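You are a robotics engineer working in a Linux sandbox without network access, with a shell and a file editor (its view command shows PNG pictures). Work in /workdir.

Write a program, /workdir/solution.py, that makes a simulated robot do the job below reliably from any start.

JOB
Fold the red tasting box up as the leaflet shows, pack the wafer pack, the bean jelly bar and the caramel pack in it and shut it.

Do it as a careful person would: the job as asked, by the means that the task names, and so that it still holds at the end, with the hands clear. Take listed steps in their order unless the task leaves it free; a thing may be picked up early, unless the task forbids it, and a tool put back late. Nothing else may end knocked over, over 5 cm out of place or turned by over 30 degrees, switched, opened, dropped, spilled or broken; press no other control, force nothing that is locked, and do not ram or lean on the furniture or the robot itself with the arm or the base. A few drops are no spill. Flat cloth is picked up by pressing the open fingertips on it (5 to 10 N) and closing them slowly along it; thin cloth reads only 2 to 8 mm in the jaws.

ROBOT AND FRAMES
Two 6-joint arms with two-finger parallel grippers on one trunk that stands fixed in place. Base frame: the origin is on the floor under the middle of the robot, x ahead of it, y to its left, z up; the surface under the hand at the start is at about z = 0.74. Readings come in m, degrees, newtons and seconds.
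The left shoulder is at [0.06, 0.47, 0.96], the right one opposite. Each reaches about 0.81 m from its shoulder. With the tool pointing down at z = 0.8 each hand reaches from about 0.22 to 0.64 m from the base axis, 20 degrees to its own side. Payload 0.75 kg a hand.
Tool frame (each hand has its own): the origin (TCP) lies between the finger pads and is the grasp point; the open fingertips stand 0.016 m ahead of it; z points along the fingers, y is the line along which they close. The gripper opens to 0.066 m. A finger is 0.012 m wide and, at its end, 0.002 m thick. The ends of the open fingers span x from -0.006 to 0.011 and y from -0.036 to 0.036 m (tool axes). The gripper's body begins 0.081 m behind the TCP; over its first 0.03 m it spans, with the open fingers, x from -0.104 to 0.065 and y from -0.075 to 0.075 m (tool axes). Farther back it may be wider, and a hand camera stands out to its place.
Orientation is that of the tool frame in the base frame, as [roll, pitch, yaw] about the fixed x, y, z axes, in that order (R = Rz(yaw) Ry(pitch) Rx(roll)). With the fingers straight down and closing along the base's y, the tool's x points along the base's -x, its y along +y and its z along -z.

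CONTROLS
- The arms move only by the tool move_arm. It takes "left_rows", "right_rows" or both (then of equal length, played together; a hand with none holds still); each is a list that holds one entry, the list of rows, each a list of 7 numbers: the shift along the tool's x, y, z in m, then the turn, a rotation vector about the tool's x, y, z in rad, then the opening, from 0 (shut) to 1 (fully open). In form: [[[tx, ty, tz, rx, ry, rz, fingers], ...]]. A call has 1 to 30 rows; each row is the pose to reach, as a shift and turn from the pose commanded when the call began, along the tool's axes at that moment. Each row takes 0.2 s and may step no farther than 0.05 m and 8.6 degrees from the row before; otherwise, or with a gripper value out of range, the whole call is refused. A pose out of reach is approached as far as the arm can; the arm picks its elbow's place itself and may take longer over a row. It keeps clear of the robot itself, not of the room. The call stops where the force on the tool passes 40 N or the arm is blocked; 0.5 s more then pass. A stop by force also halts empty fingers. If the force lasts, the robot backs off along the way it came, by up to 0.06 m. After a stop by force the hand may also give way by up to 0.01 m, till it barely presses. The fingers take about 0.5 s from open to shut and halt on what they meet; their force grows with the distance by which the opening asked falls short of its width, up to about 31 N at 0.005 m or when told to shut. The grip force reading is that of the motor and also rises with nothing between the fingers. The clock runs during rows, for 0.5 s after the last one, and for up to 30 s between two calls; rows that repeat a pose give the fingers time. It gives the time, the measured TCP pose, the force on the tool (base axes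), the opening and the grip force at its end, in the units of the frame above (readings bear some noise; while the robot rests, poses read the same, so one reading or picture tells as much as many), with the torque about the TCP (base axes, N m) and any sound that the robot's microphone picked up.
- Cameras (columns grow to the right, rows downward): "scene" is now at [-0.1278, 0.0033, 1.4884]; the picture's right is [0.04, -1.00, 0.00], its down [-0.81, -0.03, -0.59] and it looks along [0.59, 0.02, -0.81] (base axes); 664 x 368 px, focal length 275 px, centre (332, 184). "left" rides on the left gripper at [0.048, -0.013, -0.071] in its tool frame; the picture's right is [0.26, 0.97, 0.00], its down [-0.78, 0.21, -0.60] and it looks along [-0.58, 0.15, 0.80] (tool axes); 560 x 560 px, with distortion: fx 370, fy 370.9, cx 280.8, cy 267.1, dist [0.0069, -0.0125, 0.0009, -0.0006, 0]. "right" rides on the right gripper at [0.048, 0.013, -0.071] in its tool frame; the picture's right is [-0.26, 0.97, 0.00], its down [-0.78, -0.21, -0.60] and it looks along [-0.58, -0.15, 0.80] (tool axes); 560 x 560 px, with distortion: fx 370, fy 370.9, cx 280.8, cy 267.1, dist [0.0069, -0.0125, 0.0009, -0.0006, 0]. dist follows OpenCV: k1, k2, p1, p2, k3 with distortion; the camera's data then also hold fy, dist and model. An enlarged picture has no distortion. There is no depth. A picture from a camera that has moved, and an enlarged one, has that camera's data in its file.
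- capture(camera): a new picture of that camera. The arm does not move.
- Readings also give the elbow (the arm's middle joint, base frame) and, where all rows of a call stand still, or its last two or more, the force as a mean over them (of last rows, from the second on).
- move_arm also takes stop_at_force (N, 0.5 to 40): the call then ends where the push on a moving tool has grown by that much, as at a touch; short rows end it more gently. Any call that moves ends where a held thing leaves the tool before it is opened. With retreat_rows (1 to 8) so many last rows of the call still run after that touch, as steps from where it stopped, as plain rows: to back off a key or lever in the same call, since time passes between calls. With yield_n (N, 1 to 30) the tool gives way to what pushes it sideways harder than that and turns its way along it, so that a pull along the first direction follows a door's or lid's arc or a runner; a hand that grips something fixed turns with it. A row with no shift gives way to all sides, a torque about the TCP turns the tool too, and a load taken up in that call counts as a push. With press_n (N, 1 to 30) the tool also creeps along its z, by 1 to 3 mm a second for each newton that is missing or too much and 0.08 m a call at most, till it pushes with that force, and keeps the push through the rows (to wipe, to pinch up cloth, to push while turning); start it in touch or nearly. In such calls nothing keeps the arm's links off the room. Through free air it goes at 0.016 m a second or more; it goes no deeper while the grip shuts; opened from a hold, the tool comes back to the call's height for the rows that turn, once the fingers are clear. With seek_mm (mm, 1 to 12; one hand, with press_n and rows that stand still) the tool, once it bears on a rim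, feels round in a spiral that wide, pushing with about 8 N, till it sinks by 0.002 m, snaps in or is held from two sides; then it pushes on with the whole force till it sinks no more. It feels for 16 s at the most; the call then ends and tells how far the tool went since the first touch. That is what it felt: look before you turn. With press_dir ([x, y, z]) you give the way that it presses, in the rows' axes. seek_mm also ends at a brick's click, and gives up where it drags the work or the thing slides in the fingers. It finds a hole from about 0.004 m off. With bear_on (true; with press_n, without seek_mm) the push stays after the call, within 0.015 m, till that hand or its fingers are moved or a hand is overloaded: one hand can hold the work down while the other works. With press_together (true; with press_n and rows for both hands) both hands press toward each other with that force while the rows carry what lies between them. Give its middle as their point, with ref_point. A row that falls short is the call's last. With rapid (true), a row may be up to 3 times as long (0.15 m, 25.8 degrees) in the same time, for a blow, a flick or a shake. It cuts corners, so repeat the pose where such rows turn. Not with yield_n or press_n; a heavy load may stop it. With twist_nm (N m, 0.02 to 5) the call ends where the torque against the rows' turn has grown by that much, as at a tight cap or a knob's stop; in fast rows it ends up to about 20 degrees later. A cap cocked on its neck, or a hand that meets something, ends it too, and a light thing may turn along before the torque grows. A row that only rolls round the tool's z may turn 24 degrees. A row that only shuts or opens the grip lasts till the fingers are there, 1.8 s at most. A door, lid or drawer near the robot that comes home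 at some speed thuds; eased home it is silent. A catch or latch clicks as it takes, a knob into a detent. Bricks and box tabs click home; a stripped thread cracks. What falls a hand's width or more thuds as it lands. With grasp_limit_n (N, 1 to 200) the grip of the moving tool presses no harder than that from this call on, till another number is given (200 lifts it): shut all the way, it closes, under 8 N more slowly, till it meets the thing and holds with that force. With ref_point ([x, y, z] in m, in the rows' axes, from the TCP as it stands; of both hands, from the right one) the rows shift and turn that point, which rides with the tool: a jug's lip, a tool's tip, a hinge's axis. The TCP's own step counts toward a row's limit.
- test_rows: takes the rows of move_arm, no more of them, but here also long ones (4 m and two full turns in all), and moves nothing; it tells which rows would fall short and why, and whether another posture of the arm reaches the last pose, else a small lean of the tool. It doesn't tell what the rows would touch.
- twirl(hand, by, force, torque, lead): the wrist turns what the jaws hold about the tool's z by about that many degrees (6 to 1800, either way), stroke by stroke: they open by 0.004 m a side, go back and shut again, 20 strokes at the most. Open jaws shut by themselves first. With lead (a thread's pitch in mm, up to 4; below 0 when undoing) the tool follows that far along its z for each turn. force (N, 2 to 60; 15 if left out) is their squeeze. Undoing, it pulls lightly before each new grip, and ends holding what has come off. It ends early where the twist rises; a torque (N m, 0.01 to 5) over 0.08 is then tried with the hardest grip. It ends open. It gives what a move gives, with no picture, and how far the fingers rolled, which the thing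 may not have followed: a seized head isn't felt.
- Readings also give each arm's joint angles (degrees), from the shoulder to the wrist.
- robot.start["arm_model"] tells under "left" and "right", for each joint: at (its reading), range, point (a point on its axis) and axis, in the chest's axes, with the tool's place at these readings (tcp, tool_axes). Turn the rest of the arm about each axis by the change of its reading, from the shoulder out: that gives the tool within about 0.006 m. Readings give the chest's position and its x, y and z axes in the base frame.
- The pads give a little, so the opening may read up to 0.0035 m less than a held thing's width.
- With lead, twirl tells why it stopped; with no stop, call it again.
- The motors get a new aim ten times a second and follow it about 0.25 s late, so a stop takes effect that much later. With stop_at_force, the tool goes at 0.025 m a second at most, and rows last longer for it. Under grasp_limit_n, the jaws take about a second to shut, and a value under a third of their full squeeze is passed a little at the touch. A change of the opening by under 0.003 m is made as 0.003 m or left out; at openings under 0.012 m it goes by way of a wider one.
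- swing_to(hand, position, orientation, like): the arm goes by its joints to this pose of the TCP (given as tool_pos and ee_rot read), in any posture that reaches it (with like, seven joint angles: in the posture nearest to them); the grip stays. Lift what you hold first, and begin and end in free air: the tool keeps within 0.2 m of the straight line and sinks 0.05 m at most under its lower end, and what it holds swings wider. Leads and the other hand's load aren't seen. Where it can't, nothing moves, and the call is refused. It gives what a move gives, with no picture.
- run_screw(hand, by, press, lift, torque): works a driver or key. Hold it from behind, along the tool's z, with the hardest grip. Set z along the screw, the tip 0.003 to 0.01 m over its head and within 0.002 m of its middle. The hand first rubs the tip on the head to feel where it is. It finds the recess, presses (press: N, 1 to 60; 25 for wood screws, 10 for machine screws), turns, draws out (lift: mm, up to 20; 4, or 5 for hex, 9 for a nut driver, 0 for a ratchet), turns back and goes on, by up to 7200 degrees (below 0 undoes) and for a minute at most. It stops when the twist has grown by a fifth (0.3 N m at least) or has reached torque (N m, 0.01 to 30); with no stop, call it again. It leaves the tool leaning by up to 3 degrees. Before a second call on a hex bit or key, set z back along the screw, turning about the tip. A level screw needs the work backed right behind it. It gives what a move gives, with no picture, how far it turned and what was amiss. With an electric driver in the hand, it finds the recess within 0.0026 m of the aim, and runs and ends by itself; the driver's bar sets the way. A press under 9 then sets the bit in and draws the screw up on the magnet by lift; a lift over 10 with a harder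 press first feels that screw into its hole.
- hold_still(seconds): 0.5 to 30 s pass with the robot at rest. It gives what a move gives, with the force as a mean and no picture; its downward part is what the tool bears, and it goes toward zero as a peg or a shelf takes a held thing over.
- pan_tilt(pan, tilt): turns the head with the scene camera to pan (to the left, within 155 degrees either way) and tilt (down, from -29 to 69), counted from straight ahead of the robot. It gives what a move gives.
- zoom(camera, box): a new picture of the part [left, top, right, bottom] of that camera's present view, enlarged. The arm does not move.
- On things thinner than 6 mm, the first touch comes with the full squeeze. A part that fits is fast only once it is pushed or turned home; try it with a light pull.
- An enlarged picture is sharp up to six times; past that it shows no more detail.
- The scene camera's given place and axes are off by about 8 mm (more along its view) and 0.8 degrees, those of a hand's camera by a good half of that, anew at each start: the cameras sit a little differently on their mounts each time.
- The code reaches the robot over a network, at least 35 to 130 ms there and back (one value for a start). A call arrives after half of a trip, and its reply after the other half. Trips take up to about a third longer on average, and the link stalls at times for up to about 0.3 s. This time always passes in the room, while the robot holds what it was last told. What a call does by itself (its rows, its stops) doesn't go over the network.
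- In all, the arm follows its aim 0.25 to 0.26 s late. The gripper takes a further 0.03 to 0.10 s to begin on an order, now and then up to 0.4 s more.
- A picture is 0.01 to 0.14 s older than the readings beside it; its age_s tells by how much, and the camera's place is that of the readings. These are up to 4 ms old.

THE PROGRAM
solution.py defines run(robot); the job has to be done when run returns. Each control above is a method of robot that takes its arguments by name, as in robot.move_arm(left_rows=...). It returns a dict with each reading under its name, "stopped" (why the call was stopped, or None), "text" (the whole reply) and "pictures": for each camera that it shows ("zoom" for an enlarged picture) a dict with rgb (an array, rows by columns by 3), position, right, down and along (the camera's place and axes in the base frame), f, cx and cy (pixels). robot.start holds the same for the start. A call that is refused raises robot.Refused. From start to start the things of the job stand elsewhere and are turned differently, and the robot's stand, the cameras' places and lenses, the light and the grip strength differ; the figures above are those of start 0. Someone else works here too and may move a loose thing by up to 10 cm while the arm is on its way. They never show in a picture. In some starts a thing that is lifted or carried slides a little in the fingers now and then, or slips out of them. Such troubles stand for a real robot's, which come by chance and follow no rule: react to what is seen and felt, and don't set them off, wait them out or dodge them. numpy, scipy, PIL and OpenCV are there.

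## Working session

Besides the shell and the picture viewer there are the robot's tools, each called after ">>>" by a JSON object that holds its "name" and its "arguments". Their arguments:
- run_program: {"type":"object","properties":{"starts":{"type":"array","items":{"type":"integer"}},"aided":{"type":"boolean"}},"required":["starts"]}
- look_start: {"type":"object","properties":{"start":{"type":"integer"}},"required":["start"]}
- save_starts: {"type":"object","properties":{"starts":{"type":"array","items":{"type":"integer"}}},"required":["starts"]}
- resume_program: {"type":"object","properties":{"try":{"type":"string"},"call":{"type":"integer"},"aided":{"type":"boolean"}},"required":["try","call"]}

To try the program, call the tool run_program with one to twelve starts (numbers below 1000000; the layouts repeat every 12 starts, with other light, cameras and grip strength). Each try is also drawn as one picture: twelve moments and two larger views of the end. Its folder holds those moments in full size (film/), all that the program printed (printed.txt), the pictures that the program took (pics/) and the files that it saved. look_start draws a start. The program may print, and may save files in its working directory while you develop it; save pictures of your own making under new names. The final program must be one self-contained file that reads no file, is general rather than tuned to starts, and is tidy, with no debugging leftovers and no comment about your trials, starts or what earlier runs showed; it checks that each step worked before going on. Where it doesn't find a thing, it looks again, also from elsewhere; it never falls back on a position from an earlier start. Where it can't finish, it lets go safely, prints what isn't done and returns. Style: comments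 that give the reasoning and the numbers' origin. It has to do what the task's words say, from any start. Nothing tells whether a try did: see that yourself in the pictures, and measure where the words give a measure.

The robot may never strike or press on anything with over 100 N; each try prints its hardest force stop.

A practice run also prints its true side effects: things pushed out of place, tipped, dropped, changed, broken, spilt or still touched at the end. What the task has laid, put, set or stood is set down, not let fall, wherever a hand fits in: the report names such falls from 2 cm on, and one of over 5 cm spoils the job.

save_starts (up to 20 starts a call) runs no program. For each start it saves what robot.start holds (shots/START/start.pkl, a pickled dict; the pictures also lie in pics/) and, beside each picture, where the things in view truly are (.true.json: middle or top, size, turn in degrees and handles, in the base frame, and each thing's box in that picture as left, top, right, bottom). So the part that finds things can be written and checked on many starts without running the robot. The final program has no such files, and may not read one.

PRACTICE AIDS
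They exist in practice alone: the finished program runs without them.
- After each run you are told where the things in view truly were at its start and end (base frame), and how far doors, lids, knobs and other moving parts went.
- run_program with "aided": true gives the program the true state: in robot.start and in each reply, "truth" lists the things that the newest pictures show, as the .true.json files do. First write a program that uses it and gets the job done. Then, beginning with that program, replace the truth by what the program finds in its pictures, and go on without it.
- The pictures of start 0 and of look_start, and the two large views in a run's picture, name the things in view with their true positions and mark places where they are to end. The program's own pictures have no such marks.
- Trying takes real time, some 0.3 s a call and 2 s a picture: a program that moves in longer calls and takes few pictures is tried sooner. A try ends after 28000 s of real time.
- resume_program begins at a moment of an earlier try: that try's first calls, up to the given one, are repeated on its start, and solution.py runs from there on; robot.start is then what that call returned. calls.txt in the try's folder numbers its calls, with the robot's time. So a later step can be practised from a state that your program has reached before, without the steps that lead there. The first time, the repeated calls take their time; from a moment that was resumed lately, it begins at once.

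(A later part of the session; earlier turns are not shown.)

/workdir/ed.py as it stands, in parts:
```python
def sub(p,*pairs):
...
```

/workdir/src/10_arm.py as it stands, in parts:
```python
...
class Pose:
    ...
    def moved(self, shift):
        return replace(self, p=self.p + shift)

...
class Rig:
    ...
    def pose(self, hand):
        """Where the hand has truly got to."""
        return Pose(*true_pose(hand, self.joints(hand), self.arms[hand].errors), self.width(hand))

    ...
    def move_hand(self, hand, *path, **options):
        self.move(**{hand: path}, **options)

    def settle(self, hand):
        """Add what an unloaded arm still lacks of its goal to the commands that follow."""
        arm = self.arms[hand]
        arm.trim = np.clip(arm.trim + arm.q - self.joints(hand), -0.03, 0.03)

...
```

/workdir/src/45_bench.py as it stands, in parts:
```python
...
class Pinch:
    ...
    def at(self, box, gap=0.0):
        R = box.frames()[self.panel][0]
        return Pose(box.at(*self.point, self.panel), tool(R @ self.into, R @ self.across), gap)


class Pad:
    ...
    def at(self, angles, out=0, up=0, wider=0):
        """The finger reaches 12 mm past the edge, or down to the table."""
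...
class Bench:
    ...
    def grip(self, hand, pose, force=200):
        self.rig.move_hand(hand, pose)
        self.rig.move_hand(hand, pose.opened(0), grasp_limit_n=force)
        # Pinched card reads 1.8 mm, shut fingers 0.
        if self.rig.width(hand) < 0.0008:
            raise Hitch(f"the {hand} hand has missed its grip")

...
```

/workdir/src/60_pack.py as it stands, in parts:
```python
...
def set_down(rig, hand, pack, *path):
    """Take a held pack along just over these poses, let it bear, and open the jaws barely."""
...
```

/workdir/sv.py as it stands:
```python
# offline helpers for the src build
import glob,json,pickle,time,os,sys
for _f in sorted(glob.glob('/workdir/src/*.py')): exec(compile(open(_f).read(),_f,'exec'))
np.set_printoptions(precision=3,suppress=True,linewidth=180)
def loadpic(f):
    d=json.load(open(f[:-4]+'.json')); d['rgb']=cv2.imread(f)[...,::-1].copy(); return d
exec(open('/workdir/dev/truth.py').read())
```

```bash
cd /workdir; cat src/00_head.py src/10_arm.py
```

```text
"""Fold the red tasting box from its flat blank, pack three sweets in it and shut it.

The hands lie up to 25 mm from their readings, so they are first calibrated on the
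blank itself, whose outline is known. After that every step is the same loop: park
the hands, measure the box's place and creases in the scene camera, act, measure
again, and repeat the step if it has not taken.

Lengths are in metres in the base frame and in millimetres in the box's frame.
Angles are in degrees, joint angles in radians, forces in newtons.
"""
import copy
import re
from dataclasses import dataclass, field, replace
from itertools import product

import cv2
import numpy as np
from scipy import ndimage
from scipy.optimize import least_squares
from scipy.spatial.transform import Rotation

X, Y, Z = np.eye(3)
MM = 0.001
TABLE = 0.740
HANDS = ("left", "right")


class Hitch(Exception):
    """A step cannot go on: the hands withdraw, and it is tried again after a new look."""


class GiveUp(Exception):
    """The job cannot be finished."""


# ---------------------------------------------------------------- geometry

def unit(v):
    return np.asarray(v, float) / np.linalg.norm(v)


def rotation(vector):
    return cv2.Rodrigues(np.asarray(vector, float))[0]


def rotation_vector(R):
    return Rotation.from_matrix(R).as_rotvec()


def turned(axis, degrees):
    return rotation(np.asarray(axis) * np.radians(degrees))


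def toward(a, b, degrees):
    """The direction a, swung by that angle toward the direction b at right angles to it."""
    return a * np.cos(np.radians(degrees)) + b * np.sin(np.radians(degrees))


def tool(z, y):
    """The tool's orientation with the fingers along z, closing as nearly as may be along y."""
    z = unit(z)
    y = unit(y - z * (y @ z))
    return np.column_stack([np.cross(y, z), y, z])


def leaning(camera, lean, up=Z):
    """Fingers down, with the hand's camera on that side and its wrist leaning toward it."""
    z = toward(-up, -camera, lean)
    return tool(z, np.cross(z, camera))


def between(start, end, share):
    return {crease: start[crease] + share * (end[crease] - start[crease]) for crease in end}


def steps(start, end, by):
    """Crease angles on the way from start to end, at most `by` degrees apart."""
    n = 1 + int(max(abs(end[crease] - start[crease]) for crease in end) / by)
    return [between(start, end, i / n) for i in range(1, n + 1)]


# ---------------------------------------------------------------- arms

# Link lengths, joint ranges and signs are those of robot.start["arm_model"].
SHOULDER = {"left": np.array([0.06, 0.47, 0.96]), "right": np.array([0.06, -0.47, 0.96])}
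JOINT_SIGN = {"left": np.array([-1, 1, 1, -1, 1, -1]), "right": np.ones(6)}
UPPER_ARM, ELBOW_OFFSET, FOREARM, WRIST_TO_TCP = 0.30594, np.radians(11.31), 0.300, 0.1997
# Poses keep 3 degrees inside the ranges (and the elbow bent), which leaves room to push.
JOINT_LOW = np.radians([-172, -101, 24, -172, 0, -172])
JOINT_HIGH = np.radians([172, 67, 175, 172, 123, 172])
JOINT_SPARE = np.radians(2.8)
BENT_WRIST = np.radians(25)
WRIST_TO_TOOL = np.array([[0, 0, 1.0], [0, 1, 0], [-1, 0, 0]])
TIP = 0.016         # the fingertips stand this far ahead of the TCP
FULL_GAP = 0.066
# The joints are springs with dry friction. Both are measured from how far the readings
# trail the commands; the commands are advanced by as much, and by the wanted load.
JOINT_FRICTION = np.radians([0.22, 0.16, 0.43, 0.15, 0.16, 0.25])
FRICTION_PER_SAG = np.array([0, 0.52, 0, 0, 0, 0])          # the shoulder's grows with its load
JOINT_STIFFNESS = np.array([78, 215, 205, 50, 75, 13.0])    # N m per radian
# Here the hands are out of the scene camera's view and above a raised lid.
PARKING = {"left": np.array([0.30, 0.47, 1.0]), "right": np.array([0.30, -0.45, 1.0])}


def forward(hand, q):
    """The TCP, the tool's axes, and a point and the direction of each joint's axis."""
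    shoulder = SHOULDER[hand]
    waist = rotation(Z * q[0])
    elbow = shoulder + UPPER_ARM * waist @ rotation(Y * (q[1] + ELBOW_OFFSET)) @ Z
    forearm = waist @ rotation(Y * (q[1] + q[2] - np.pi / 2))
    wrist = elbow + FOREARM * forearm[:, 0]
    rolled = forearm @ rotation(X * q[3])
    flange = rolled @ rotation(Y * q[4]) @ rotation(X * q[5])
    points = np.array([shoulder, shoulder, elbow, wrist, wrist, wrist])
    axes = np.array([Z, waist[:, 1], waist[:, 1], forearm[:, 0], rolled[:, 1], flange[:, 0]])
    return wrist + WRIST_TO_TCP * flange[:, 0], flange @ WRIST_TO_TOOL, points, axes


def inverse(hand, p, R):
    """The joint angles for a pose, elbow up; None if the arm is too short."""
    wrist = p - WRIST_TO_TCP * R[:, 2] - SHOULDER[hand]
    radius, distance = np.hypot(*wrist[:2]), np.linalg.norm(wrist)
    cosine = (UPPER_ARM ** 2 + distance ** 2 - FOREARM ** 2) / (2 * UPPER_ARM * distance)
    if abs(cosine) > 1:
        return None
    waist = np.arctan2(wrist[1], wrist[0])
    upper = np.arctan2(radius, wrist[2]) - np.arccos(cosine)
    pitch = np.arctan2(UPPER_ARM * np.cos(upper) - wrist[2], radius - UPPER_ARM * np.sin(upper))
    M = (rotation(Z * waist) @ rotation(Y * pitch)).T @ R @ WRIST_TO_TOOL.T
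    shoulder = upper - ELBOW_OFFSET
    return np.array([waist, shoulder, pitch - shoulder + np.pi / 2, np.arctan2(M[1, 0], -M[2, 0]),
                     np.arccos(np.clip(M[0, 0], -1, 1)), np.arctan2(M[0, 1], M[0, 2])])


def sag(hand, q):
    """How far each joint sinks under the arm's own weight (factors fitted to the readings)."""
    _, R, points, axes = forward(hand, q)
    gripper = 0.55 * R[:, 2] - 0.12 * R[:, 0]
    levers = [0 * Z, 2.55 * (points[3] - points[1]) + 0.15 * gripper,
              1.5 * (points[3] - points[2]) + 0.15 * gripper, 1.1 * gripper, 0.9 * gripper, 0.1 * R[:, 0]]
    return np.radians(np.sum(axes * np.cross(levers, -Z), axis=1))


def true_pose(hand, q, errors):
    """The tool's pose at these readings, given joint offsets and the shift and turn of the base."""
    p, R = forward(hand, q + errors[:6])[:2]
    base = rotation(errors[9:12])
    return SHOULDER[hand] + base @ (p - SHOULDER[hand]) + errors[6:9], base @ R


def true_camera(hand, read, view, errors):
    """Where a hand's camera truly is, and how it is turned against the axes that are given."""
    p, R = true_pose(hand, inverse(hand, *read), errors)
    return p + R @ (read[1].T @ (view.p - read[0]) + errors[12:15]), R @ rotation(errors[15:]) @ read[1].T


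@dataclass
class Pose:
    """A hand's true pose and opening, and the force that it is to exert.

    The force acts at the tip of the finger on the tool's +y or -y side, or midway (side 0).
    """
    p: np.ndarray
    R: np.ndarray
    gap: float
    side: float = 0
    force: np.ndarray = field(default_factory=lambda: np.zeros(3))

    @classmethod
    def with_tip(cls, tip, R, gap, side=0):
        return cls(tip - TIP * R[:, 2] - side * gap / 2 * R[:, 1], R, gap, side)

    def tip(self, side=0):
        return self.p + TIP * self.R[:, 2] + side * self.gap / 2 * self.R[:, 1]

    def moved(self, shift):
        return replace(self, p=self.p + shift)

    def backed(self, distance):
        return self.moved(-distance * self.R[:, 2])

    def opened(self, gap):
        return replace(self, gap=gap)

    def pushing(self, force):
        return replace(self, force=force * np.ones(3))

    def rows_to(self, end, step, turn):
        """The number of rows to `end`, of at most `step` metres and `turn` degrees each."""
        angle = np.degrees(np.linalg.norm(rotation_vector(self.R.T @ end.R)))
        return 1 + int(max(np.linalg.norm(end.p - self.p) / step, angle / turn))

    def blend(self, end, share):
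        def mix(a, b):
            return a + (b - a) * share
        R = self.R @ rotation(share * rotation_vector(self.R.T @ end.R))
        return Pose(mix(self.p, end.p), R, mix(self.gap, end.gap), mix(self.side, end.side),
                    mix(self.force, end.force))


def overreach(hand, pose):
    """How much farther the wrist is than the shoulder's range lets it go."""
    return max(0.0, np.linalg.norm(pose.p - WRIST_TO_TCP * pose.R[:, 2] - SHOULDER[hand]) - 0.588)


def nearer_hand(point):
    """The right hand serves the tray; the left one the table beyond it."""
    return "left" if point[1] > 0.1 else "right"


def in_rows(starts, stations, step, turn):
    """Even rows of poses, one for each hand, that lead through all the stations."""
    rows = []
    for ends in stations:
        n = max(a.rows_to(b, step, turn) for a, b in zip(starts, ends))
        rows += [[a.blend(b, i / n) for a, b in zip(starts, ends)] for i in range(1, n + 1)]
        starts = ends
    return rows


class Arm:
    """Turns true poses into the commands that take one soft arm there."""

    def __init__(self, hand):
        self.hand = hand
        self.errors = np.zeros(18)

    def staying(self, read, gap):
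        """The command that keeps the arm where it is. A stop of either arm leaves both with it."""
        q = inverse(self.hand, *read)
        return Pose(*forward(self.hand, q - sag(self.hand, q))[:2], gap)

    def restart(self, read, gap):
        """Begin anew from the pose that is read."""
        self.command = self.staying(read, gap)
        self.q = inverse(self.hand, *read)
        self.goal = Pose(*true_pose(self.hand, self.q, self.errors), gap)
        self.friction, self.load, self.trim = np.zeros((3, 6))

    def readings(self, tip, R):
        """What the joints read with the fingertips truly there; None if the arm is too short."""
        shoulder, base = SHOULDER[self.hand], rotation(self.errors[9:12])
        q = inverse(self.hand, shoulder + base.T @ (tip - TIP * R[:, 2] - self.errors[6:9] - shoulder), base.T @ R)
        return None if q is None else q - self.errors[:6]

    def joints_for(self, pose):
        """Readings for this pose. Just out of reach, the hand leans back about its fingertips."""
        axis = unit(np.cross(pose.R[:, 2], pose.tip() - SHOULDER[self.hand]))
        for lean in np.arange(0, 30, 0.5):
            q = self.readings(pose.tip(), turned(axis, lean) @ pose.R)
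            if q is not None:
                # At the end of its range the hand's roll may fall a few degrees short.
                q[5] = np.clip(q[5], JOINT_LOW[5], JOINT_HIGH[5])
                if np.all(q >= JOINT_LOW) and np.all(q <= JOINT_HIGH):
                    return q
        raise Hitch(f"the {self.hand} hand cannot reach {np.round(pose.p, 2)}")

    def strain(self, pose):
        """By how many degrees in all a pose lies outside the joints' ranges.

        The wrist has to be bent, too: near straight, two of its joints share an axis, and
        their friction can read as a large force.
        """
        q = self.readings(pose.tip(), pose.R)
        if q is None:
            return 20 + overreach(self.hand, pose) / MM
        return np.degrees(np.abs(q - np.clip(q, JOINT_LOW + [0, 0, 0, 0, BENT_WRIST, 0], JOINT_HIGH)).sum())

    def aim(self, pose):
        """The joint command for the next pose on the way."""
        q = self.joints_for(pose)
        p, R, points, axes = forward(self.hand, q)
        tip = p + TIP * R[:, 2] + pose.side * pose.gap / 2 * R[:, 1]
        load = np.cross(axes, tip - points) @ pose.force / JOINT_STIFFNESS
        # Friction opposes a joint's motion; in a joint that stands still, a change of its load.
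        sinking = sag(self.hand, q)
        most = JOINT_FRICTION + FRICTION_PER_SAG * np.abs(sinking)
        for change in (2 * (load - self.load), 4 * (q - self.q)):
            self.friction = np.clip(self.friction + change, -most, most)
        self.q, self.load, self.goal = q, load, pose
        command = q - sinking + self.friction + self.trim + load
        return np.clip(command, JOINT_LOW - JOINT_SPARE, JOINT_HIGH + JOINT_SPARE)


class Rig:
    """Both arms, moved in true poses."""

    def __init__(self, robot):
        self.robot = robot
        self.reply = robot.start
        self.clicks = 0
        self.arms = {hand: Arm(hand) for hand in HANDS}
        self.restart()

    def restart(self, hands=HANDS):
        for hand in hands:
            self.arms[hand].restart(self.read(hand), self.width(hand))

    def call(self, control, **arguments):
        try:
            reply = getattr(self.robot, control)(**arguments)
        except self.robot.Refused as refusal:
            raise Hitch(f"{control} was refused: {refusal}") from None
        if "left_tool_pos" in reply:
            self.reply = reply
        self.clicks += str(reply.get("heard")).count("click")
        return reply

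    def read(self, hand):
        angles = self.reply[hand + "_ee_rot"]
        return (np.array(self.reply[hand + "_tool_pos"]),
                Rotation.from_euler("xyz", angles, degrees=True).as_matrix())

    def joints(self, hand):
        return inverse(hand, *self.read(hand))

    def width(self, hand):
        return self.reply[hand + "_grip_width"]

    def grip_force(self, hand):
        return self.reply[hand + "_gripper_force"]

    def pose(self, hand):
        """Where the hand has truly got to."""
        return Pose(*true_pose(hand, self.joints(hand), self.arms[hand].errors), self.width(hand))

    def goal(self, hand):
        return self.arms[hand].goal

    def wait(self, seconds):
        self.call("hold_still", seconds=seconds)

    def swing(self, hand, pose):
        """Go to a pose in free air by the joints; the opening stays."""
        arm = self.arms[hand]
        arm.trim = np.zeros(6)
        try:
            q = arm.aim(pose.opened(arm.goal.gap))
            arm.command = Pose(*forward(hand, q)[:2], arm.goal.gap)
            angles = Rotation.from_matrix(arm.command.R).as_euler("xyz", degrees=True)
            # The readings list seven joints, of which the third is fixed.
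            like = np.insert(np.degrees(q * JOINT_SIGN[hand]), 2, 0)
            reply = self.call("swing_to", hand=hand, position=arm.command.p.tolist(),
                              orientation=angles.tolist(), like=like.tolist())
            if reply["stopped"]:
                raise Hitch(reply["stopped"])
        except Hitch:
            self.restart()
            raise

    def move(self, left=None, right=None, step=0.025, turn=6.0, **options):
        """Take one or both hands through lists of poses (of equal length), in straight lines."""
        paths = {hand: path for hand, path in zip(HANDS, (left, right)) if path}
        saved = copy.deepcopy(self.arms)
        try:
            commands = self.plan(paths, step, turn)
        except Hitch:
            self.arms = saved
            raise
        self.play(list(paths), commands, options)

    def plan(self, paths, step, turn):
        arms = [self.arms[hand] for hand in paths]
        return [[Pose(*forward(arm.hand, arm.aim(pose))[:2], pose.gap) for arm, pose in zip(arms, poses)]
                for poses in in_rows([arm.goal for arm in arms], zip(*paths.values()), step, turn)]

    def play(self, hands, commands, options):
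        while commands:
            # A row may step by 0.05 m and 8.6 degrees, with the advance for the load.
            commands = in_rows([self.arms[hand].command for hand in hands], commands, 0.048, 8.4)
            commands = commands[self.send(hands, commands[:30], options):]

    def send(self, hands, commands, options):
        """Play rows of commands; return how many of them are done."""
        rows, starts = {}, [self.arms[hand].command for hand in hands]
        for hand, start, column in zip(hands, starts, zip(*commands)):
            rows[hand + "_rows"] = [[[*(start.R.T @ (c.p - start.p)).tolist(),
                                      *rotation_vector(start.R.T @ c.R).tolist(),
                                      float(np.clip(c.gap / FULL_GAP, 0, 1))] for c in column]]
            self.arms[hand].command = column[-1]
        reply = self.call("move_arm", **rows, **options)
        lost = re.search(r"row (\d+) \((\w+) hand\): the held thing left", reply["stopped"] or "")
        if lost and self.goal(lost[2]).gap > 0:
            # An open finger's load has ended, which the robot took for a lost grip. The other
            # hand takes up its push again, and the rows go on.
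            others = {hand: arm.command for hand, arm in self.arms.items() if hand not in hands}
            for hand, arm in self.arms.items():
                arm.command = arm.staying(self.read(hand), self.width(hand))
            for hand, command in others.items():
                self.play([hand], [[command]], {})
            return int(lost[1]) - 1
        if reply["stopped"]:
            self.restart()
            raise Hitch(reply["stopped"])
        short = re.search(r"row (\d+): ([^;)]*)", " ".join(reply[key] for key in reply if "out of reach" in key))
        if short:
            # The call has ended between that row and the one before.
            self.restart(hands)
            for hand, before, after in zip(hands, *[starts, *commands][int(short[1]) - 1:][:2]):
                self.arms[hand].command = before.blend(after, 0.5)
            raise Hitch(short[2])
        return len(commands)

    def move_hand(self, hand, *path, **options):
        self.move(**{hand: path}, **options)

    def settle(self, hand):
        """Add what an unloaded arm still lacks of its goal to the commands that follow."""
        arm = self.arms[hand]
        arm.trim = np.clip(arm.trim + arm.q - self.joints(hand), -0.03, 0.03)

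    def overhead(self, hand, pose, height):
        """A pose at that height above the given one, drawn toward the shoulder to be in reach."""
        inward = unit((SHOULDER[hand] - pose.p) * [1, 1, 0])
        return pose.moved(0.03 * inward + max(0, height - pose.p[2]) * Z).pushing(0)

    def halfway(self, hand, start, end):
        """Midway between two poses, the wrist turning the way round that its range allows."""
        joints_for = self.arms[hand].joints_for
        R = true_pose(hand, (joints_for(start) + joints_for(end)) / 2, self.arms[hand].errors)[1]
        return replace(start.blend(end, 0.5), R=R)

    def is_parked(self, hand):
        return np.linalg.norm(self.goal(hand).p - PARKING[hand]) < 0.01

    def park(self, hand, height=0.89):
        """Rise above the box, then swing to the parking place."""
        pose = self.goal(hand)
        if not self.is_parked(hand):
            if pose.p[2] < height - 0.005:
                self.move_hand(hand, self.overhead(hand, pose, height), step=0.03)
            self.swing(hand, Pose(PARKING[hand], tool(-Z, Y), pose.gap))
```

```bash
cd /workdir; cat src/45_bench.py src/70_run.py
```

```text
# ---------------------------------------------------------------- ways of touching the box

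OTHER = {"left": "right", "right": "left"}
# The four long edges of a finger, in mm from the middle of its tip: x, away from the other finger, z.
FINGER = np.vstack([np.linspace((6 * x, tip, 0), (22 * x, root, -51), 52)
                    for x in (-1, 1) for tip, root in ((0, 5), (2.5, 27))])


def pressing(box, u, v, camera, lean=0, gap=0.05, height=HALF_CARD):
    """Both fingertips set down on the box. The hand leans away from its camera's side."""
    return Pose.with_tip(box.at(u, v, height + 6 * np.sin(np.radians(abs(lean)))), leaning(camera, -lean), gap)


def on_rim(box, u=0):
    """The nearly shut fingers set on the locked front wall, leaning out of the other hand's way."""
    V = box.R[:, 1]
    return Pose.with_tip(box.at(u, -77, 52.5), tool(V - Z, V), 0.004, -1)


def against(pose, side, box, panel):
    """The pose, shifted square to a panel until one finger touches the panel's outer face."""
    R, p = box.frames()[panel]
    _, v, height = ((pose.tip(side) + FINGER * [1, side, 1] @ pose.R.T * MM - p) @ R / MM).T
    extent = np.array(PANELS[panel][3])[:, 1]
    over = (v > extent.min()) & (v < extent.max())
    return pose.moved(-(height[over].max() + HALF_CARD) * MM * R[:, 2])


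@dataclass
class Pinch:
    """A grip that rides with a panel: its point (mm), the fingers' direction and their closing line."""
    panel: str
    point: tuple
    into: np.ndarray
    across: np.ndarray

    def at(self, box, gap=0.0):
        R = box.frames()[self.panel][0]
        return Pose(box.at(*self.point, self.panel), tool(R @ self.into, R @ self.across), gap)


class Pad:
    """The pad of one open finger, set against a panel's free edge to push the panel up.

    The hand is tilted by 6 degrees, so that the idle finger is clear of the card.
    """

    def __init__(self, box, panel, point, direction, camera, lean=0):
        self.box, self.panel, self.point, self.direction = box, panel, point, direction
        self.outward = box.R @ direction
        self.side = np.sign(np.cross(Z, self.outward) @ camera)
        self.down = toward(-Z, -self.outward, 6)
        self.R = tool(toward(self.down, camera, lean), self.side * toward(self.outward, -Z, 6))

    def edge(self, angles):
        """The edge's lower corner, the direction from the crease to it, and the panel's normal."""
        box = self.box.folded(angles)
        R = box.frames()[self.panel][0]
        return box.at(*self.point, -HALF_CARD, self.panel), R @ self.direction, R[:, 2]

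    def slope(self, angles):
        along = self.edge(angles)[1]
        return (np.degrees(np.arctan2(along[2], along @ self.outward)) + 45) % 360 - 45

    def force(self, angles, lengthwise, square):
        _, along, normal = self.edge(angles)
        return square * normal - lengthwise * along

    def at(self, angles, out=0, up=0, wider=0):
        """The finger reaches 12 mm past the edge, or down to the table."""
        corner, along, _ = self.edge(angles)
        slope, table = self.slope(angles), TABLE + 0.005 * abs(self.R[2, 0])
        tip = corner + self.down * min(0.012, corner[2] - table) if slope < 84 else corner - 0.012 * along
        # The jaws narrow as the panel comes over, to stay clear of the other hand.
        gap = np.interp(slope, (50, 110), (0.045, 0.014)) + wider * MM
        return Pose.with_tip(tip + (out * self.outward + up * Z) * MM, self.R, gap, self.side)

    def carried(self, start, angles, turn):
        """The finger stays on the edge as it met it at the start, and turns by that many degrees."""
        pose, turn = self.at(start), turned(np.cross(self.outward, Z), turn)
        return replace(pose, p=self.edge(angles)[0] + turn @ (pose.p - self.edge(start)[0]), R=turn @ pose.R)


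class Bench:
    """The robot, what it knows of the box, and the moves that all steps share."""

    def __init__(self, rig, eye, box):
        self.rig, self.eye = rig, eye
        self.box = self.expected = box
        self.fallen = set()     # the packs that have slipped and may lie anyhow
        self.made_room = False  # whether a pack in the box has just been slid clear for the fingers

    def clear_height(self):
        """The TCP's height for travel: over the walls, or over the lid once that is raised."""
        return 1.0 if max(box["back"] + box["lid"] for box in (self.box, self.expected)) > 15 else 0.89

    def expect(self, angles):
        self.expected = self.box.folded(angles)

    def look(self):
        """Measure the box. It may be as expected, as it was, or between."""
        creases = [name for name in CREASES if self.expected[name] != self.box[name]]
        guesses = [self.expected] if self.expected is self.box else [self.expected, self.box]
        self.box = self.expected = self.eye.measure(guesses, creases)

    def check_unmoved(self):
        before = self.eye.box_view
        if self.eye.has_moved(before, lambda view: view.redness() > 0.5, hidden_by_packs(before)):
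            raise Hitch("the box has been moved")

    def withdraw(self):
        """Let go of everything and get the hands out, whatever they were doing."""
        rig = self.rig
        for way_out in range(6):
            # A hand that grips goes first, while the other may still be holding the box down.
            for hand in sorted((hand for hand in HANDS if not rig.is_parked(hand)), key=rig.grip_force)[::-1]:
                pose = rig.goal(hand).pushing(0)
                # Bent card springs after the jaws, and a newton's grip would carry the box off.
                gap = FULL_GAP if rig.grip_force(hand) > 0.4 else np.clip(rig.width(hand) + 0.008, 0.02, FULL_GAP)
                # Along the fingers first; where the other arm is in the way, homeward or up.
                direction = (-pose.R[:, 2], unit(SHOULDER[hand] - pose.p), Z)[way_out % 3]
                try:
                    rig.move_hand(hand, pose, pose.opened(gap))
                    rig.move_hand(hand, pose.opened(gap).moved(0.05 * direction))
                    rig.park(hand, self.clear_height())
                except Hitch:
                    continue
        if not all(rig.is_parked(hand) for hand in HANDS):
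            raise GiveUp("the hands cannot be withdrawn")

    def attempt(self, step, *arguments):
        try:
            step(self, *arguments)
            for hand in HANDS:
                if self.rig.grip_force(hand) > 0.8:
                    raise Hitch(f"something hangs on the {hand} hand")
                self.rig.park(hand, self.clear_height())
        except Hitch as hitch:
            print(f"{step.__name__}: {hitch}; looking again")
            self.withdraw()
        self.look()

    def enter(self, check=True, **poses):
        """Bring parked hands to poses just short of the box, and see that it is still there."""
        height = self.clear_height()
        for hand, pose in poses.items():
            self.rig.swing(hand, self.rig.overhead(hand, pose, height))
        paths = {hand: [pose.moved(max(0, height - 0.04 - pose.p[2]) * Z), pose] for hand, pose in poses.items()}
        self.rig.move(**paths, step=0.03, grasp_limit_n=200)
        if check:
            self.check_unmoved()
        for hand in poses:
            self.rig.settle(hand)

    def enter_holding(self, hand, pose, holder, force):
        """Bring one hand to a pose, and hold the box down with the other."""
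        self.enter(**{OTHER[hand]: holder.moved(0.006 * Z), hand: pose})
        self.press(OTHER[hand], holder, force)

    def press(self, hand, pose, force):
        self.rig.move_hand(hand, *(pose.pushing(-share * force * Z) for share in (0, 0.5, 1)), step=0.008)

    def unpress(self, hand):
        pose = self.rig.goal(hand).pushing(0)
        # Nearly shut fingers may have caught an edge between them, and are drawn off it lengthwise.
        free = pose.backed(0.03) if pose.gap < 0.01 else pose.moved(0.02 * Z)
        self.rig.move_hand(hand, pose, free, free.moved(0.05 * Z).opened(max(pose.gap, 0.014)), step=0.03)

    def braced(self, hand, path, **options):
        """Move one hand while the one that holds the box leans against its push.

        The table's friction takes over half of that push; the soft arm has to take the rest.
        """
        holder = self.rig.goal(OTHER[hand])
        counter = [holder.pushing(holder.force * Z - 0.42 * pose.force * (X + Y)) for pose in path]
        self.rig.move(**{hand: path, OTHER[hand]: counter}, **options)

    def grip(self, hand, pose, force=200):
        self.rig.move_hand(hand, pose)
        self.rig.move_hand(hand, pose.opened(0), grasp_limit_n=force)
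        # Pinched card reads 1.8 mm, shut fingers 0.
        if self.rig.width(hand) < 0.0008:
            raise Hitch(f"the {hand} hand has missed its grip")

    def release(self, hand, gap=0.035, back=0.04):
        pose = self.rig.goal(hand).pushing(0)
        free = pose.opened(min(FULL_GAP, max(gap, self.rig.width(hand) + 0.015)))
        self.rig.move_hand(hand, pose, free, free.backed(back))

    def bend(self, hand, pinch, box, start, top, rest, seconds, by=12):
        """Bend a pinched panel, hold it while the crease sets, and ease it back to its rest.

        A panel that snaps back, or is pushed back, loses much of its set.
        """
        self.rig.move_hand(hand, *(pinch.at(box.folded(a)) for a in steps(start, top, by)), turn=8)
        self.rig.wait(seconds)
        self.rig.move_hand(hand, *(pinch.at(box.folded(a)) for a in steps(top, rest, by)), turn=8)


# ---------------------------------------------------------------- the job

def bring(bench, place, slack):
    """Have the box near a place, from which all the steps' reaches are reckoned."""
    for _ in range(4):
        if bench.box.distance_to(Box(*place)) < slack:
            return
        bench.attempt(shift, place)
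    if bench.box.distance_to(Box(*place)) > 2 * slack:
        raise GiveUp("the box cannot be brought into reach")


def achieve(bench, aim, done, step, *arguments, place=WORK_PLACE, slack=0.016, tries=5):
    """Repeat a step until the scene camera shows that it has taken."""
    for _ in range(tries):
        if done(bench.box):
            return
        bring(bench, place, slack)
        bench.attempt(step, *arguments)
    if not done(bench.box):
        raise GiveUp(aim + " has not worked")


def fold_sides(bench):
    for side, place in (("near side", NEAR_SIDE_PLACE), ("far side", FAR_SIDE_PLACE)):
        achieve(bench, f"folding the {side}", lambda box: box[side] > 80, fold_side, side, place=place, tries=12)


def fold_ears(bench, ends=("back", "front"), least=72):
    for ear in (f"{side} {end} ear" for end in ends for side in ("near", "far")):
        achieve(bench, f"folding the {ear}", lambda box: box[ear] > least, fold_ear, ear)


def fold_front(bench):
    achieve(bench, "raising the front wall", lambda box: box["front"] > 30, raise_front, tries=8)
    achieve(bench, "locking the front wall", lambda box: box["front"] > 80 and bench.rig.clicks >= 2, roll_front)


def fold_lid(bench):
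    achieve(bench, "folding the wings and the flap",
            lambda box: min(box[name] for name in (*WINGS, "flap")) >= 50, fold_lid_parts)
    for wing in WINGS:
        achieve(bench, f"setting the {wing} upright", lambda box: box[wing] > 85, overbend_wing, wing)
    # An ear that has been nudged out over the back wall would hold it down.
    fold_ears(bench, ["back"], 82)
    achieve(bench, "raising the back wall", lambda box: box["back"] > 25, raise_back)


def pack_sweets(bench):
    # The second round finds all in place, unless one pack has pushed another out.
    for name in 2 * list(SLOTS):
        # A pack that has fallen in is taken up again and set down, if eight tries can get at it.
        for tries in range(13):
            if is_packed(bench, name) and (name not in bench.fallen or tries > 8):
                break
            bring(bench, WORK_PLACE, 0.03)
            bench.attempt(put_in, name)
        else:
            raise GiveUp(f"packing the {name} has not worked")
        bench.fallen.discard(name)


def shut_lid(bench):
    achieve(bench, "shutting the lid", lambda box: box["back"] + box["lid"] > 174, shut, slack=0.03)


STAGES = {"sides": fold_sides, "ears": fold_ears, "front wall": fold_front, "lid and back wall": fold_lid,
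          "packing": pack_sweets, "shutting": shut_lid}


def set_up(rig):
    for hand in HANDS:
        rig.park(hand)
    eye = Eye(rig)
    for _ in range(3):
        try:
            bench = Bench(rig, eye, calibrate(rig, eye))
            bench.look()
            return bench
        except Hitch as hitch:
            print(f"{hitch}; looking again")
    raise GiveUp("the hands cannot be calibrated on the blank")


def run(robot):
    rig, to_do = Rig(robot), dict(STAGES)
    try:
        bench = set_up(rig)
        for name, stage in STAGES.items():
            stage(bench)
            del to_do[name]
        print("The box is folded, packed and shut.")
    except (GiveUp, Hitch) as reason:
        print(f"Stopped: {reason}. Not done: {', '.join(to_do)}.")
```

```bash
cd /workdir; cat > /tmp/e1.py <<'EOF'
import sys; sys.path.insert(0,'/workdir')
from ed import sub
sub('60',
'''SLOTS = {"wafer pack": (-35, -43), "bean jelly bar": (20, -4), "caramel pack": (47, 44)}
GRIP_DEPTH = 0.009      # the wedge-shaped fingers take up less room the less deep they reach
''',
'''SLOTS = {"wafer pack": (-34, -40), "bean jelly bar": (20, -2), "caramel pack": (46, 40)}
GRIP_DEPTH = 0.014      # two thirds of a pack's height: the wedge-shaped fingers still fit in beside it
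''',
'''    """From the grip to above the slot, 20 mm over the walls and round the far side of the raised lid."""
    box = bench.box
    points = [(150, 330, 115), (150, 60, 115)] if (held.p - box.p) @ box.R[:, 1] > 0.11 else []
    lifted = held.moved(0.075 * Z)
    onward = [*(replace(lowered, p=box.at(*point)) for point in points), lowered.moved(0.07 * Z)]
    return''',
'''    """From the grip to just short of the box, 20 mm over the walls and round the far side of the raised lid."""
    box, lifted, above = bench.box, held.moved(0.075 * Z), lowered.moved(0.07 * Z)
    if (held.p - box.p) @ box.R[:, 1] > 0.11:
        onward = [replace(lowered, p=box.at(150, v, 115)) for v in (330, 60)]
    else:
        away = (held.p - lowered.p) * [1, 1, 0]
        onward = [above.moved(away * min(1, 0.16 / np.linalg.norm(away)))]
    return''',
'''        rig.settle(hand)
        set_down(rig, hand, pack, way[-1], lowered, slid)
''',
'''        rig.settle(hand)
        # Over the wall and at once down to just above the other packs, so that it never hangs high in the box.
        way += [lowered.moved(0.07 * Z), lowered.moved(0.028 * Z)]
        rig.move_hand(hand, way[-2], way[-2], way[-1])
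        rig.settle(hand)
        set_down(rig, hand, pack, lowered, slid)
''',
'''        if (grip.p - rig.pose(hand).p) @ grip.R[:, 2] > GRIP_DEPTH - 0.002:''',
'''        if (grip.p - rig.pose(hand).p) @ grip.R[:, 2] > GRIP_DEPTH - 0.005:''')
EOF
python3 /tmp/e1.py; ./mk2 resume=060_start107:434:4-5 resume=073_start235:467; cat ed.py; ls runs | tail -30 | tr '\n' ' '
```

```text
2141 lines
def sub(p,*pairs):
    p=p if '/' in p else __import__('glob').glob('/workdir/src/'+p+'*')[0]; s=open(p).read()
    for a,b in zip(pairs[::2],pairs[1::2]):
        if isinstance(a,tuple):
            i=s.index(a[0]); j=s.index(a[1],i) if a[1] else len(s); s=s[:i]+b+s[j:]
        else:
            assert a in s,(p,a); s=s.replace(a,b)
    open(p,'w').write(s)
063_start220 063_start221 063_start223 063_start224 064_start107 065_start213 066_start213 067_start213 068_start213 069_start213 070_start213 071_start213 072_start107 073_start225 073_start226 073_start227 073_start228 073_start229 073_start230 073_start231 073_start232 073_start233 073_start234 073_start235 073_start236 075_start107 076_start235 077_start235 078_start226 079_start226 
```

>>> {"name": "resume_program", "arguments": {"try": "060_start107", "call": 434, "aided": true}}

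```text
start 107: the program ran to its end; ended at 998 s after 88 calls; force stops 0; side effects: none; picture: runs/080_start107/film.png
truly, at the start (base frame, m): red tasting box middle [0.374, 0.034, 0.741], turned 0.0 degrees; wafer pack middle [0.477, -0.251, 0.75], turned -28.0 degrees; red tasting box inside top [0.374, 0.035, 0.743], turned 0.0 degrees; bean jelly bar middle [0.335, -0.228, 0.75], turned -2.0 degrees; caramel pack middle [0.374, 0.477, 0.749], turned 28.0 degrees; red tasting box inner wall middle [0.373, -0.128, 0.741], turned to 0.0 degrees (shut 90.0, open 0.0); red tasting box wall top middle [0.373, -0.101, 0.741], turned to -0.0 degrees (shut 90.0, open 0.0); red tasting box back wall middle [0.375, 0.14, 0.741], turned to -0.0 degrees (shut 90.0, open 0.0); red tasting box front wall middle [0.374, -0.073, 0.741], turned to -0.0 degrees (shut 90.0, open 0.0); red tasting box left back ear middle [0.259, 0.14, 0.741], turned to 0.0 degrees (shut 90.0, open 0.0); red tasting box left side middle [0.258, 0.034, 0.741], turned to 0.0 degrees (shut 90.0, open 0.0); red tasting box lid middle [0.376, 0.241, 0.741], turned to 0.0 degrees (shut 90.0, open 0.0); red tasting box right front ear middle [0.49, -0.075, 0.741], turned to -0.0 degrees (shut 90.0, open 0.0); red tasting box left lid wing middle [0.27, 0.245, 0.741], turned to 0.0 degrees (shut 90.0, open 0.0); red tasting box left front ear middle [0.258, -0.073, 0.741], turned to -0.0 degrees (shut 90.0, open 0.0); red tasting box right back ear middle [0.491, 0.138, 0.741], turned to 0.0 degrees (shut 90.0, open 0.0)
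truly, at the end (base frame, m): caramel pack middle [0.427, 0.015, 0.752], turned -90.0 degrees; short divider middle [0.307, -0.47, 0.762], turned -90.0 degrees; short divider middle [0.343, -0.47, 0.762], turned -90.0 degrees; short divider middle [0.379, -0.47, 0.762], turned -90.0 degrees; short divider stand middle [0.343, -0.47, 0.748], turned -90.0 degrees; clear cover middle [0.52, -0.47, 0.775], turned -90.0 degrees; long divider middle [0.317, -0.76, 0.762], turned -90.0 degrees; long divider middle [0.353, -0.76, 0.762], turned -90.0 degrees; long divider stand middle [0.335, -0.76, 0.748], turned -90.0 degrees; red tasting box wall top middle [0.381, -0.066, 0.79], turned to 93.4 degrees (shut 90.0, open 0.0); wooden gift tray middle [0.5, -0.76, 0.757], turned -90.0 degrees
truly, parts that move: red tasting box inner wall turns from 90 (shut) to 0 (open) degrees: 0 at the start, 0 to 98.5 on the way, 85.7 at the end; red tasting box wall top turns from 90 (shut) to 0 (open) degrees: -0 at the start, -0 to 93.6 on the way, 93.4 at the end; red tasting box back wall turns from 90 (shut) to 0 (open) degrees: -0 at the start, -0 to 90.5 on the way, 87.6 at the end; red tasting box front wall turns from 90 (shut) to 0 (open) degrees: -0 at the start, -0 to 90.6 on the way, 89.4 at the end; red tasting box left back ear turns from 90 (shut) to 0 (open) degrees: 0 at the start, 0 to 90 on the way, 89.4 at the end; red tasting box left side turns from 90 (shut) to 0 (open) degrees: 0 at the start, 0 to 89.9 on the way, 89.9 at the end; red tasting box lid turns from 90 (shut) to 0 (open) degrees: 0 at the start, -1.2 to 94.9 on the way, 94.9 at the end; red tasting box right front ear turns from 90 (shut) to 0 (open) degrees: -0 at the start, -0 to -0 on the way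, -0 at the end
resume 434 849.0
The box is folded, packed and shut.
extra: {}
```

```bash
cd /workdir; cat pl.py | head -30; python3 pl.py 080_start107 | tail -30; python3 sl.py '080*'
```

```text
# pl.py RUN_START [max attempts] : compact put_in logs (only attempts with trouble unless 'all')
import sys,re
for a in sys.argv[1:]:
    if a=='all': continue
    T=open(f'/workdir/runs/{a}/log.txt').read().split('== ')
    for t in T:
        if not t.startswith('put_in'): continue
        if 'all' not in sys.argv and 'withdraw' not in t and 'stopped' not in t: continue
        n=t.split("'")[1][:2]; print(a,n)
        for l in t.split('\n')[1:]:
            if re.search('park|^cpu|^##',l) or not l: continue
            p=l.split(' | '); pk=re.search(n+r'-?\d\S+',p[2]) if len(p)>2 else None
            if 'window' in l and not pk: continue
            print('  ',p[0].replace('send<',''),pk[0] if pk else '',' '.join(re.findall(r'(?:stopped|heard): .{0,50}',l)))
080_start107 | wa 11 11 11 10 10 10 | be 10 11 11 10 10 10 | ca 10 9 9 7t7 8 7 8
```

```bash
cd /workdir; python3 pl.py 080_start107 all | cut -c1-170| head -70; tail -5 runs/080_start107/log.txt | cut -c1-400
```

```text
080_start107 wa
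   442 swing<come_over R e-1,0,0 w35.3 g0.0 F10  
   443 come_over R e-1,0,-1 w65.9 g0.1 F2  
   445 put_in R e0,1,0 w65.9 g0.0 F3  
   446 grip R e-1,1,-1 w65.9 g0.1 F3  
   447 grip R e-1,0,-2 w45.4 g4.9 F5  
   448 put_in R e0,1,0 w45.4 g3.9 F6 wa479,-250,42,-28 
   449 put_in R e0,-1,-1 w45.4 g4.7 F12 wa418,-130,84,92 
   451 put_in R e-2,2,-1 w45.4 g4.9 F3 wa345,17,43,93 
   452 set_down R e2,-1,1 w45.4 g4.5 F19 wa343,14,21,92 
   453 set_down R e0,-1,-2 w45.7 g4.5 F6 wa342,13,14,92 
   454 set_down R e1,0,1 w51.5 g0.2 F6 wa342,13,13,92 
080_start107 be
   461 swing<come_over R e0,0,-1 w51.5 g0.0 F7  
   462 come_over R e-1,-1,0 w54.4 g0.0 F4  
   464 put_in R e-1,-1,0 w54.4 g0.0 F3  
   465 grip R e-2,-1,-1 w54.4 g0.2 F4  
   466 grip R e-2,-1,-2 w33.8 g4.7 F4  
   467 put_in R e0,0,0 w33.8 g4.4 F7 be337,-227,41,-2 
   468 put_in R e1,-1,-1 w33.8 g4.4 F10 be359,-136,83,91 
   469 window<has_moved be360,-136,83,91 
   470 put_in R e-1,2,0 w33.8 g4.7 F2 be400,21,43,91 
   471 set_down R e3,0,1 w33.8 g4.6 F23 be383,19,20,91 
   472 set_down R e4,0,2 w33.8 g4.4 F6 be384,19,17,91 
   473 set_down R e0,-1,2 w40.0 g0.1 F5 be382,19,13,90 
080_start107 ca
   480 swing<come_over L e0,-1,0 w34.9 g0.1 F4  
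   481 come_over L e-1,1,0 w64.4 g0.0 F4  
   483 put_in L e-1,-1,0 w64.4 g0.0 F4  
   484 grip L e-1,-1,-1 w64.4 g0.1 F3  
   485 grip L e-2,-1,-2 w43.6 g4.4 F6 ca373,478,9,28 
   486 put_in L e0,-2,0 w43.6 g4.4 F6 ca376,477,42,28 
   487 put_in L e-4,72,-3 w43.6 g4.7 F18 ca520,148,105,-88 
   488 put_in L e-2,-2,3 w43.6 g4.2 F21 ca522,73,111,-89t7 
   489 window<has_moved ca522,74,109,-89t7 
   490 put_in L e-1,1,-4 w43.6 g4.5 F4 ca421,16,40,-88 
   491 set_down L e7,-1,12 w43.9 g4.4 F15 ca423,14,33,-88 
   492 set_down L e6,-1,16 w43.9 g4.6 F27 ca423,13,32,-88 
   493 set_down L e-4,2,-11 w49.7 g0.0 F5 ca421,15,12,-89 
520 send<park R e-2,1,1 w45.0 g0.0 F4 | 379,12,1.5 
521 swing<park R e0,1,2 w45.0 g0.1 F7 | 379,12,1.5 
522 window<zoom | 379,12,1.5 
## 522 shut>387,14,1.1 bk=90 lid=94 fl=85 ERR nf+90 ff+90 rim-13 in+13 +1.0,-28.3,-0.0
cpu 22
```

```bash
cd /workdir; grep -n "" runs/080_start107/log.txt | sed -n 1,75p | cut -c1-230
```

```text
1:435 swing<set_up L e0,0,-1 w34.9 g0.0 F8 | 381,-18,2.3 
2:436 swing<set_up R e-1,0,-1 w35.3 g0.0 F7 | 381,-18,2.3 
3:437 set_up | 381,-18,2.3 
4:438 window<zoom | 381,-18,2.3 
5:## 438 >388,12,1.9  off +6.5,+29.5,-0.4 ERR N+90 F+90 nb+88 fb+88 nf+90 ff+90 fr+90 rim+80 in+98 bk+40
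6:cpu 0
7:== put_in ('wafer pack',)
8:439 window<zoom | 381,-18,2.3 
9:440 window<zoom | 381,-18,2.3 
10:441 window<zoom | 381,-18,2.3 
11:442 swing<come_over R e-1,0,0 w35.3 g0.0 F10 | 381,-2,3.4 F=90 fr=90 rim=80 in=98
12:443 send<come_over R e-1,0,-1 w65.9 g0.1 F2 | 380,3,2.4 N=90
13:444 window<has_moved | 380,3,2.4 
14:445 send<put_in R e0,1,0 w65.9 g0.0 F3 | 380,3,2.4 
15:446 send<grip R e-1,1,-1 w65.9 g0.1 F3 | 380,3,2.4 
16:447 send<grip R e-1,0,-2 w45.4 g4.9 F5 | 380,3,2.4 
17:448 send<put_in R e0,1,0 w45.4 g3.9 F6 | 380,3,2.4  | wa479,-250,42,-28 be335,-228,10,-2 ca374,477,9,28
18:449 send<put_in R e0,-1,-1 w45.4 g4.7 F12 | 380,11,2.3 fb=87 bk=40 | wa418,-130,84,92 be335,-228,10,-2 ca374,477,9,28
19:450 window<has_moved | 380,11,2.4 nb=87
20:451 send<put_in R e-2,2,-1 w45.4 g4.9 F3 | 380,11,2.3  | wa345,17,43,93 be335,-228,10,-2 ca374,477,9,28
21:452 send<set_down R e2,-1,1 w45.4 g4.5 F19 | 380,11,2.3  | wa343,14,21,92 be335,-228,10,-2 ca374,477,9,28
22:453 send<set_down R e0,-1,-2 w45.7 g4.5 F6 | 380,11,2.3  | wa342,13,14,92 be335,-228,10,-2 ca374,477,9,28
23:454 send<set_down R e1,0,1 w51.5 g0.2 F6 | 380,11,2.3  | wa342,13,13,92 be335,-228,10,-2 ca374,477,9,28
24:455 send<park R e0,0,2 w51.5 g0.1 F5 | 380,11,2.3 
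25:456 swing<park R e0,0,2 w51.5 g0.0 F7 | 380,11,2.3 
26:457 window<zoom | 380,11,2.3 
27:## 457 put_in>388,12,2.0  ERR nf+90 ff+90 +1.2,-28.9,+0.0
28:cpu 0
29:== put_in ('bean jelly bar',)
30:458 window<zoom | 380,11,2.3 
31:459 window<zoom | 380,11,2.3 
32:460 window<zoom | 380,11,2.3 
33:461 swing<come_over R e0,0,-1 w51.5 g0.0 F7 | 380,11,2.4 
34:462 send<come_over R e-1,-1,0 w54.4 g0.0 F4 | 380,11,2.4 
35:463 window<has_moved | 380,11,2.4 
36:464 send<put_in R e-1,-1,0 w54.4 g0.0 F3 | 380,11,2.4 
37:465 send<grip R e-2,-1,-1 w54.4 g0.2 F4 | 380,11,2.4 
38:466 send<grip R e-2,-1,-2 w33.8 g4.7 F4 | 380,11,2.4 
39:467 send<put_in R e0,0,0 w33.8 g4.4 F7 | 380,11,2.4  | wa342,13,13,92 be337,-227,41,-2 ca374,477,9,28
40:468 send<put_in R e1,-1,-1 w33.8 g4.4 F10 | 380,11,2.3  | wa342,13,13,92 be359,-136,83,91 ca374,477,9,28
41:469 window<has_moved | 380,11,2.3  | wa342,13,13,92 be360,-136,83,91 ca374,477,9,28
42:470 send<put_in R e-1,2,0 w33.8 g4.7 F2 | 380,11,2.3  | wa342,13,13,92 be400,21,43,91 ca374,477,9,28
43:471 send<set_down R e3,0,1 w33.8 g4.6 F23 | 380,11,2.3  | wa336,14,13,92 be383,19,20,91 ca374,477,9,28
44:472 send<set_down R e4,0,2 w33.8 g4.4 F6 | 380,11,2.3  | wa336,14,13,92 be384,19,17,91 ca374,477,9,28
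45:473 send<set_down R e0,-1,2 w40.0 g0.1 F5 | 376,10,1.7  | wa330,13,13,91 be382,19,13,90 ca374,477,9,28
46:474 send<park R e-1,-1,3 w40.0 g0.0 F5 | 376,10,1.7 
47:475 swing<park R e0,0,1 w40.0 g0.1 F6 | 377,10,2.0 
48:476 window<zoom | 377,10,2.0 
49:## 476 put_in>384,11,1.4  ERR nf+90 ff+90 +0.2,-28.4,-0.2
50:cpu 1
51:== put_in ('caramel pack',)
52:477 window<zoom | 377,10,2.0 
53:478 window<zoom | 377,10,2.0 
54:479 window<zoom | 377,10,2.0 
55:480 swing<come_over L e0,-1,0 w34.9 g0.1 F4 | 377,10,1.9 
56:481 send<come_over L e-1,1,0 w64.4 g0.0 F4 | 377,10,1.9 
57:482 window<has_moved | 377,10,1.9 
58:483 send<put_in L e-1,-1,0 w64.4 g0.0 F4 | 376,10,1.8 
59:484 send<grip L e-1,-1,-1 w64.4 g0.1 F3 | 376,10,1.8 
60:485 send<grip L e-2,-1,-2 w43.6 g4.4 F6 | 376,10,1.8  | wa330,13,13,91 be382,19,13,90 ca373,478,9,28
61:486 send<put_in L e0,-2,0 w43.6 g4.4 F6 | 376,10,1.8  | wa330,13,13,91 be382,19,13,90 ca376,477,42,28
62:487 send<put_in L e-4,72,-3 w43.6 g4.7 F18 | 376,10,1.8  | wa330,13,13,91 be382,19,13,90 ca520,148,105,-88
63:488 send<put_in L e-2,-2,3 w43.6 g4.2 F21 | 376,10,1.7  | wa330,13,13,91 be382,19,13,90 ca522,73,111,-89t7
64:489 window<has_moved | 376,10,1.7  | wa330,13,13,91 be382,19,13,90 ca522,74,109,-89t7
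65:490 send<put_in L e-1,1,-4 w43.6 g4.5 F4 | 376,10,1.7  | wa330,13,13,91 be382,19,13,90 ca421,16,40,-88
66:491 send<set_down L e7,-1,12 w43.9 g4.4 F15 | 376,10,1.7  | wa330,13,13,91 be383,18,14,90 ca423,14,33,-88
67:492 send<set_down L e6,-1,16 w43.9 g4.6 F27 | 377,10,1.7  | wa330,13,13,91 be383,18,13,90 ca423,13,32,-88
68:493 send<set_down L e-4,2,-11 w49.7 g0.0 F5 | 373,11,2.1  | wa328,14,13,92 be380,19,13,91 ca421,15,12,-89
69:494 send<park L e-1,-3,-9 w49.7 g0.1 F8 | 374,11,2.1 
70:495 swing<park L e1,-1,2 w49.7 g0.1 F7 | 373,11,2.0 
71:496 window<zoom | 373,11,2.0 
72:## 496 put_in>381,12,1.7  ERR nf+90 ff+90 +1.7,-28.5,+0.2
73:cpu 1
74:== shut ()
75:497 swing<enter R e0,-1,-1 w40.0 g0.0 F9 | 373,11,2.0 
```

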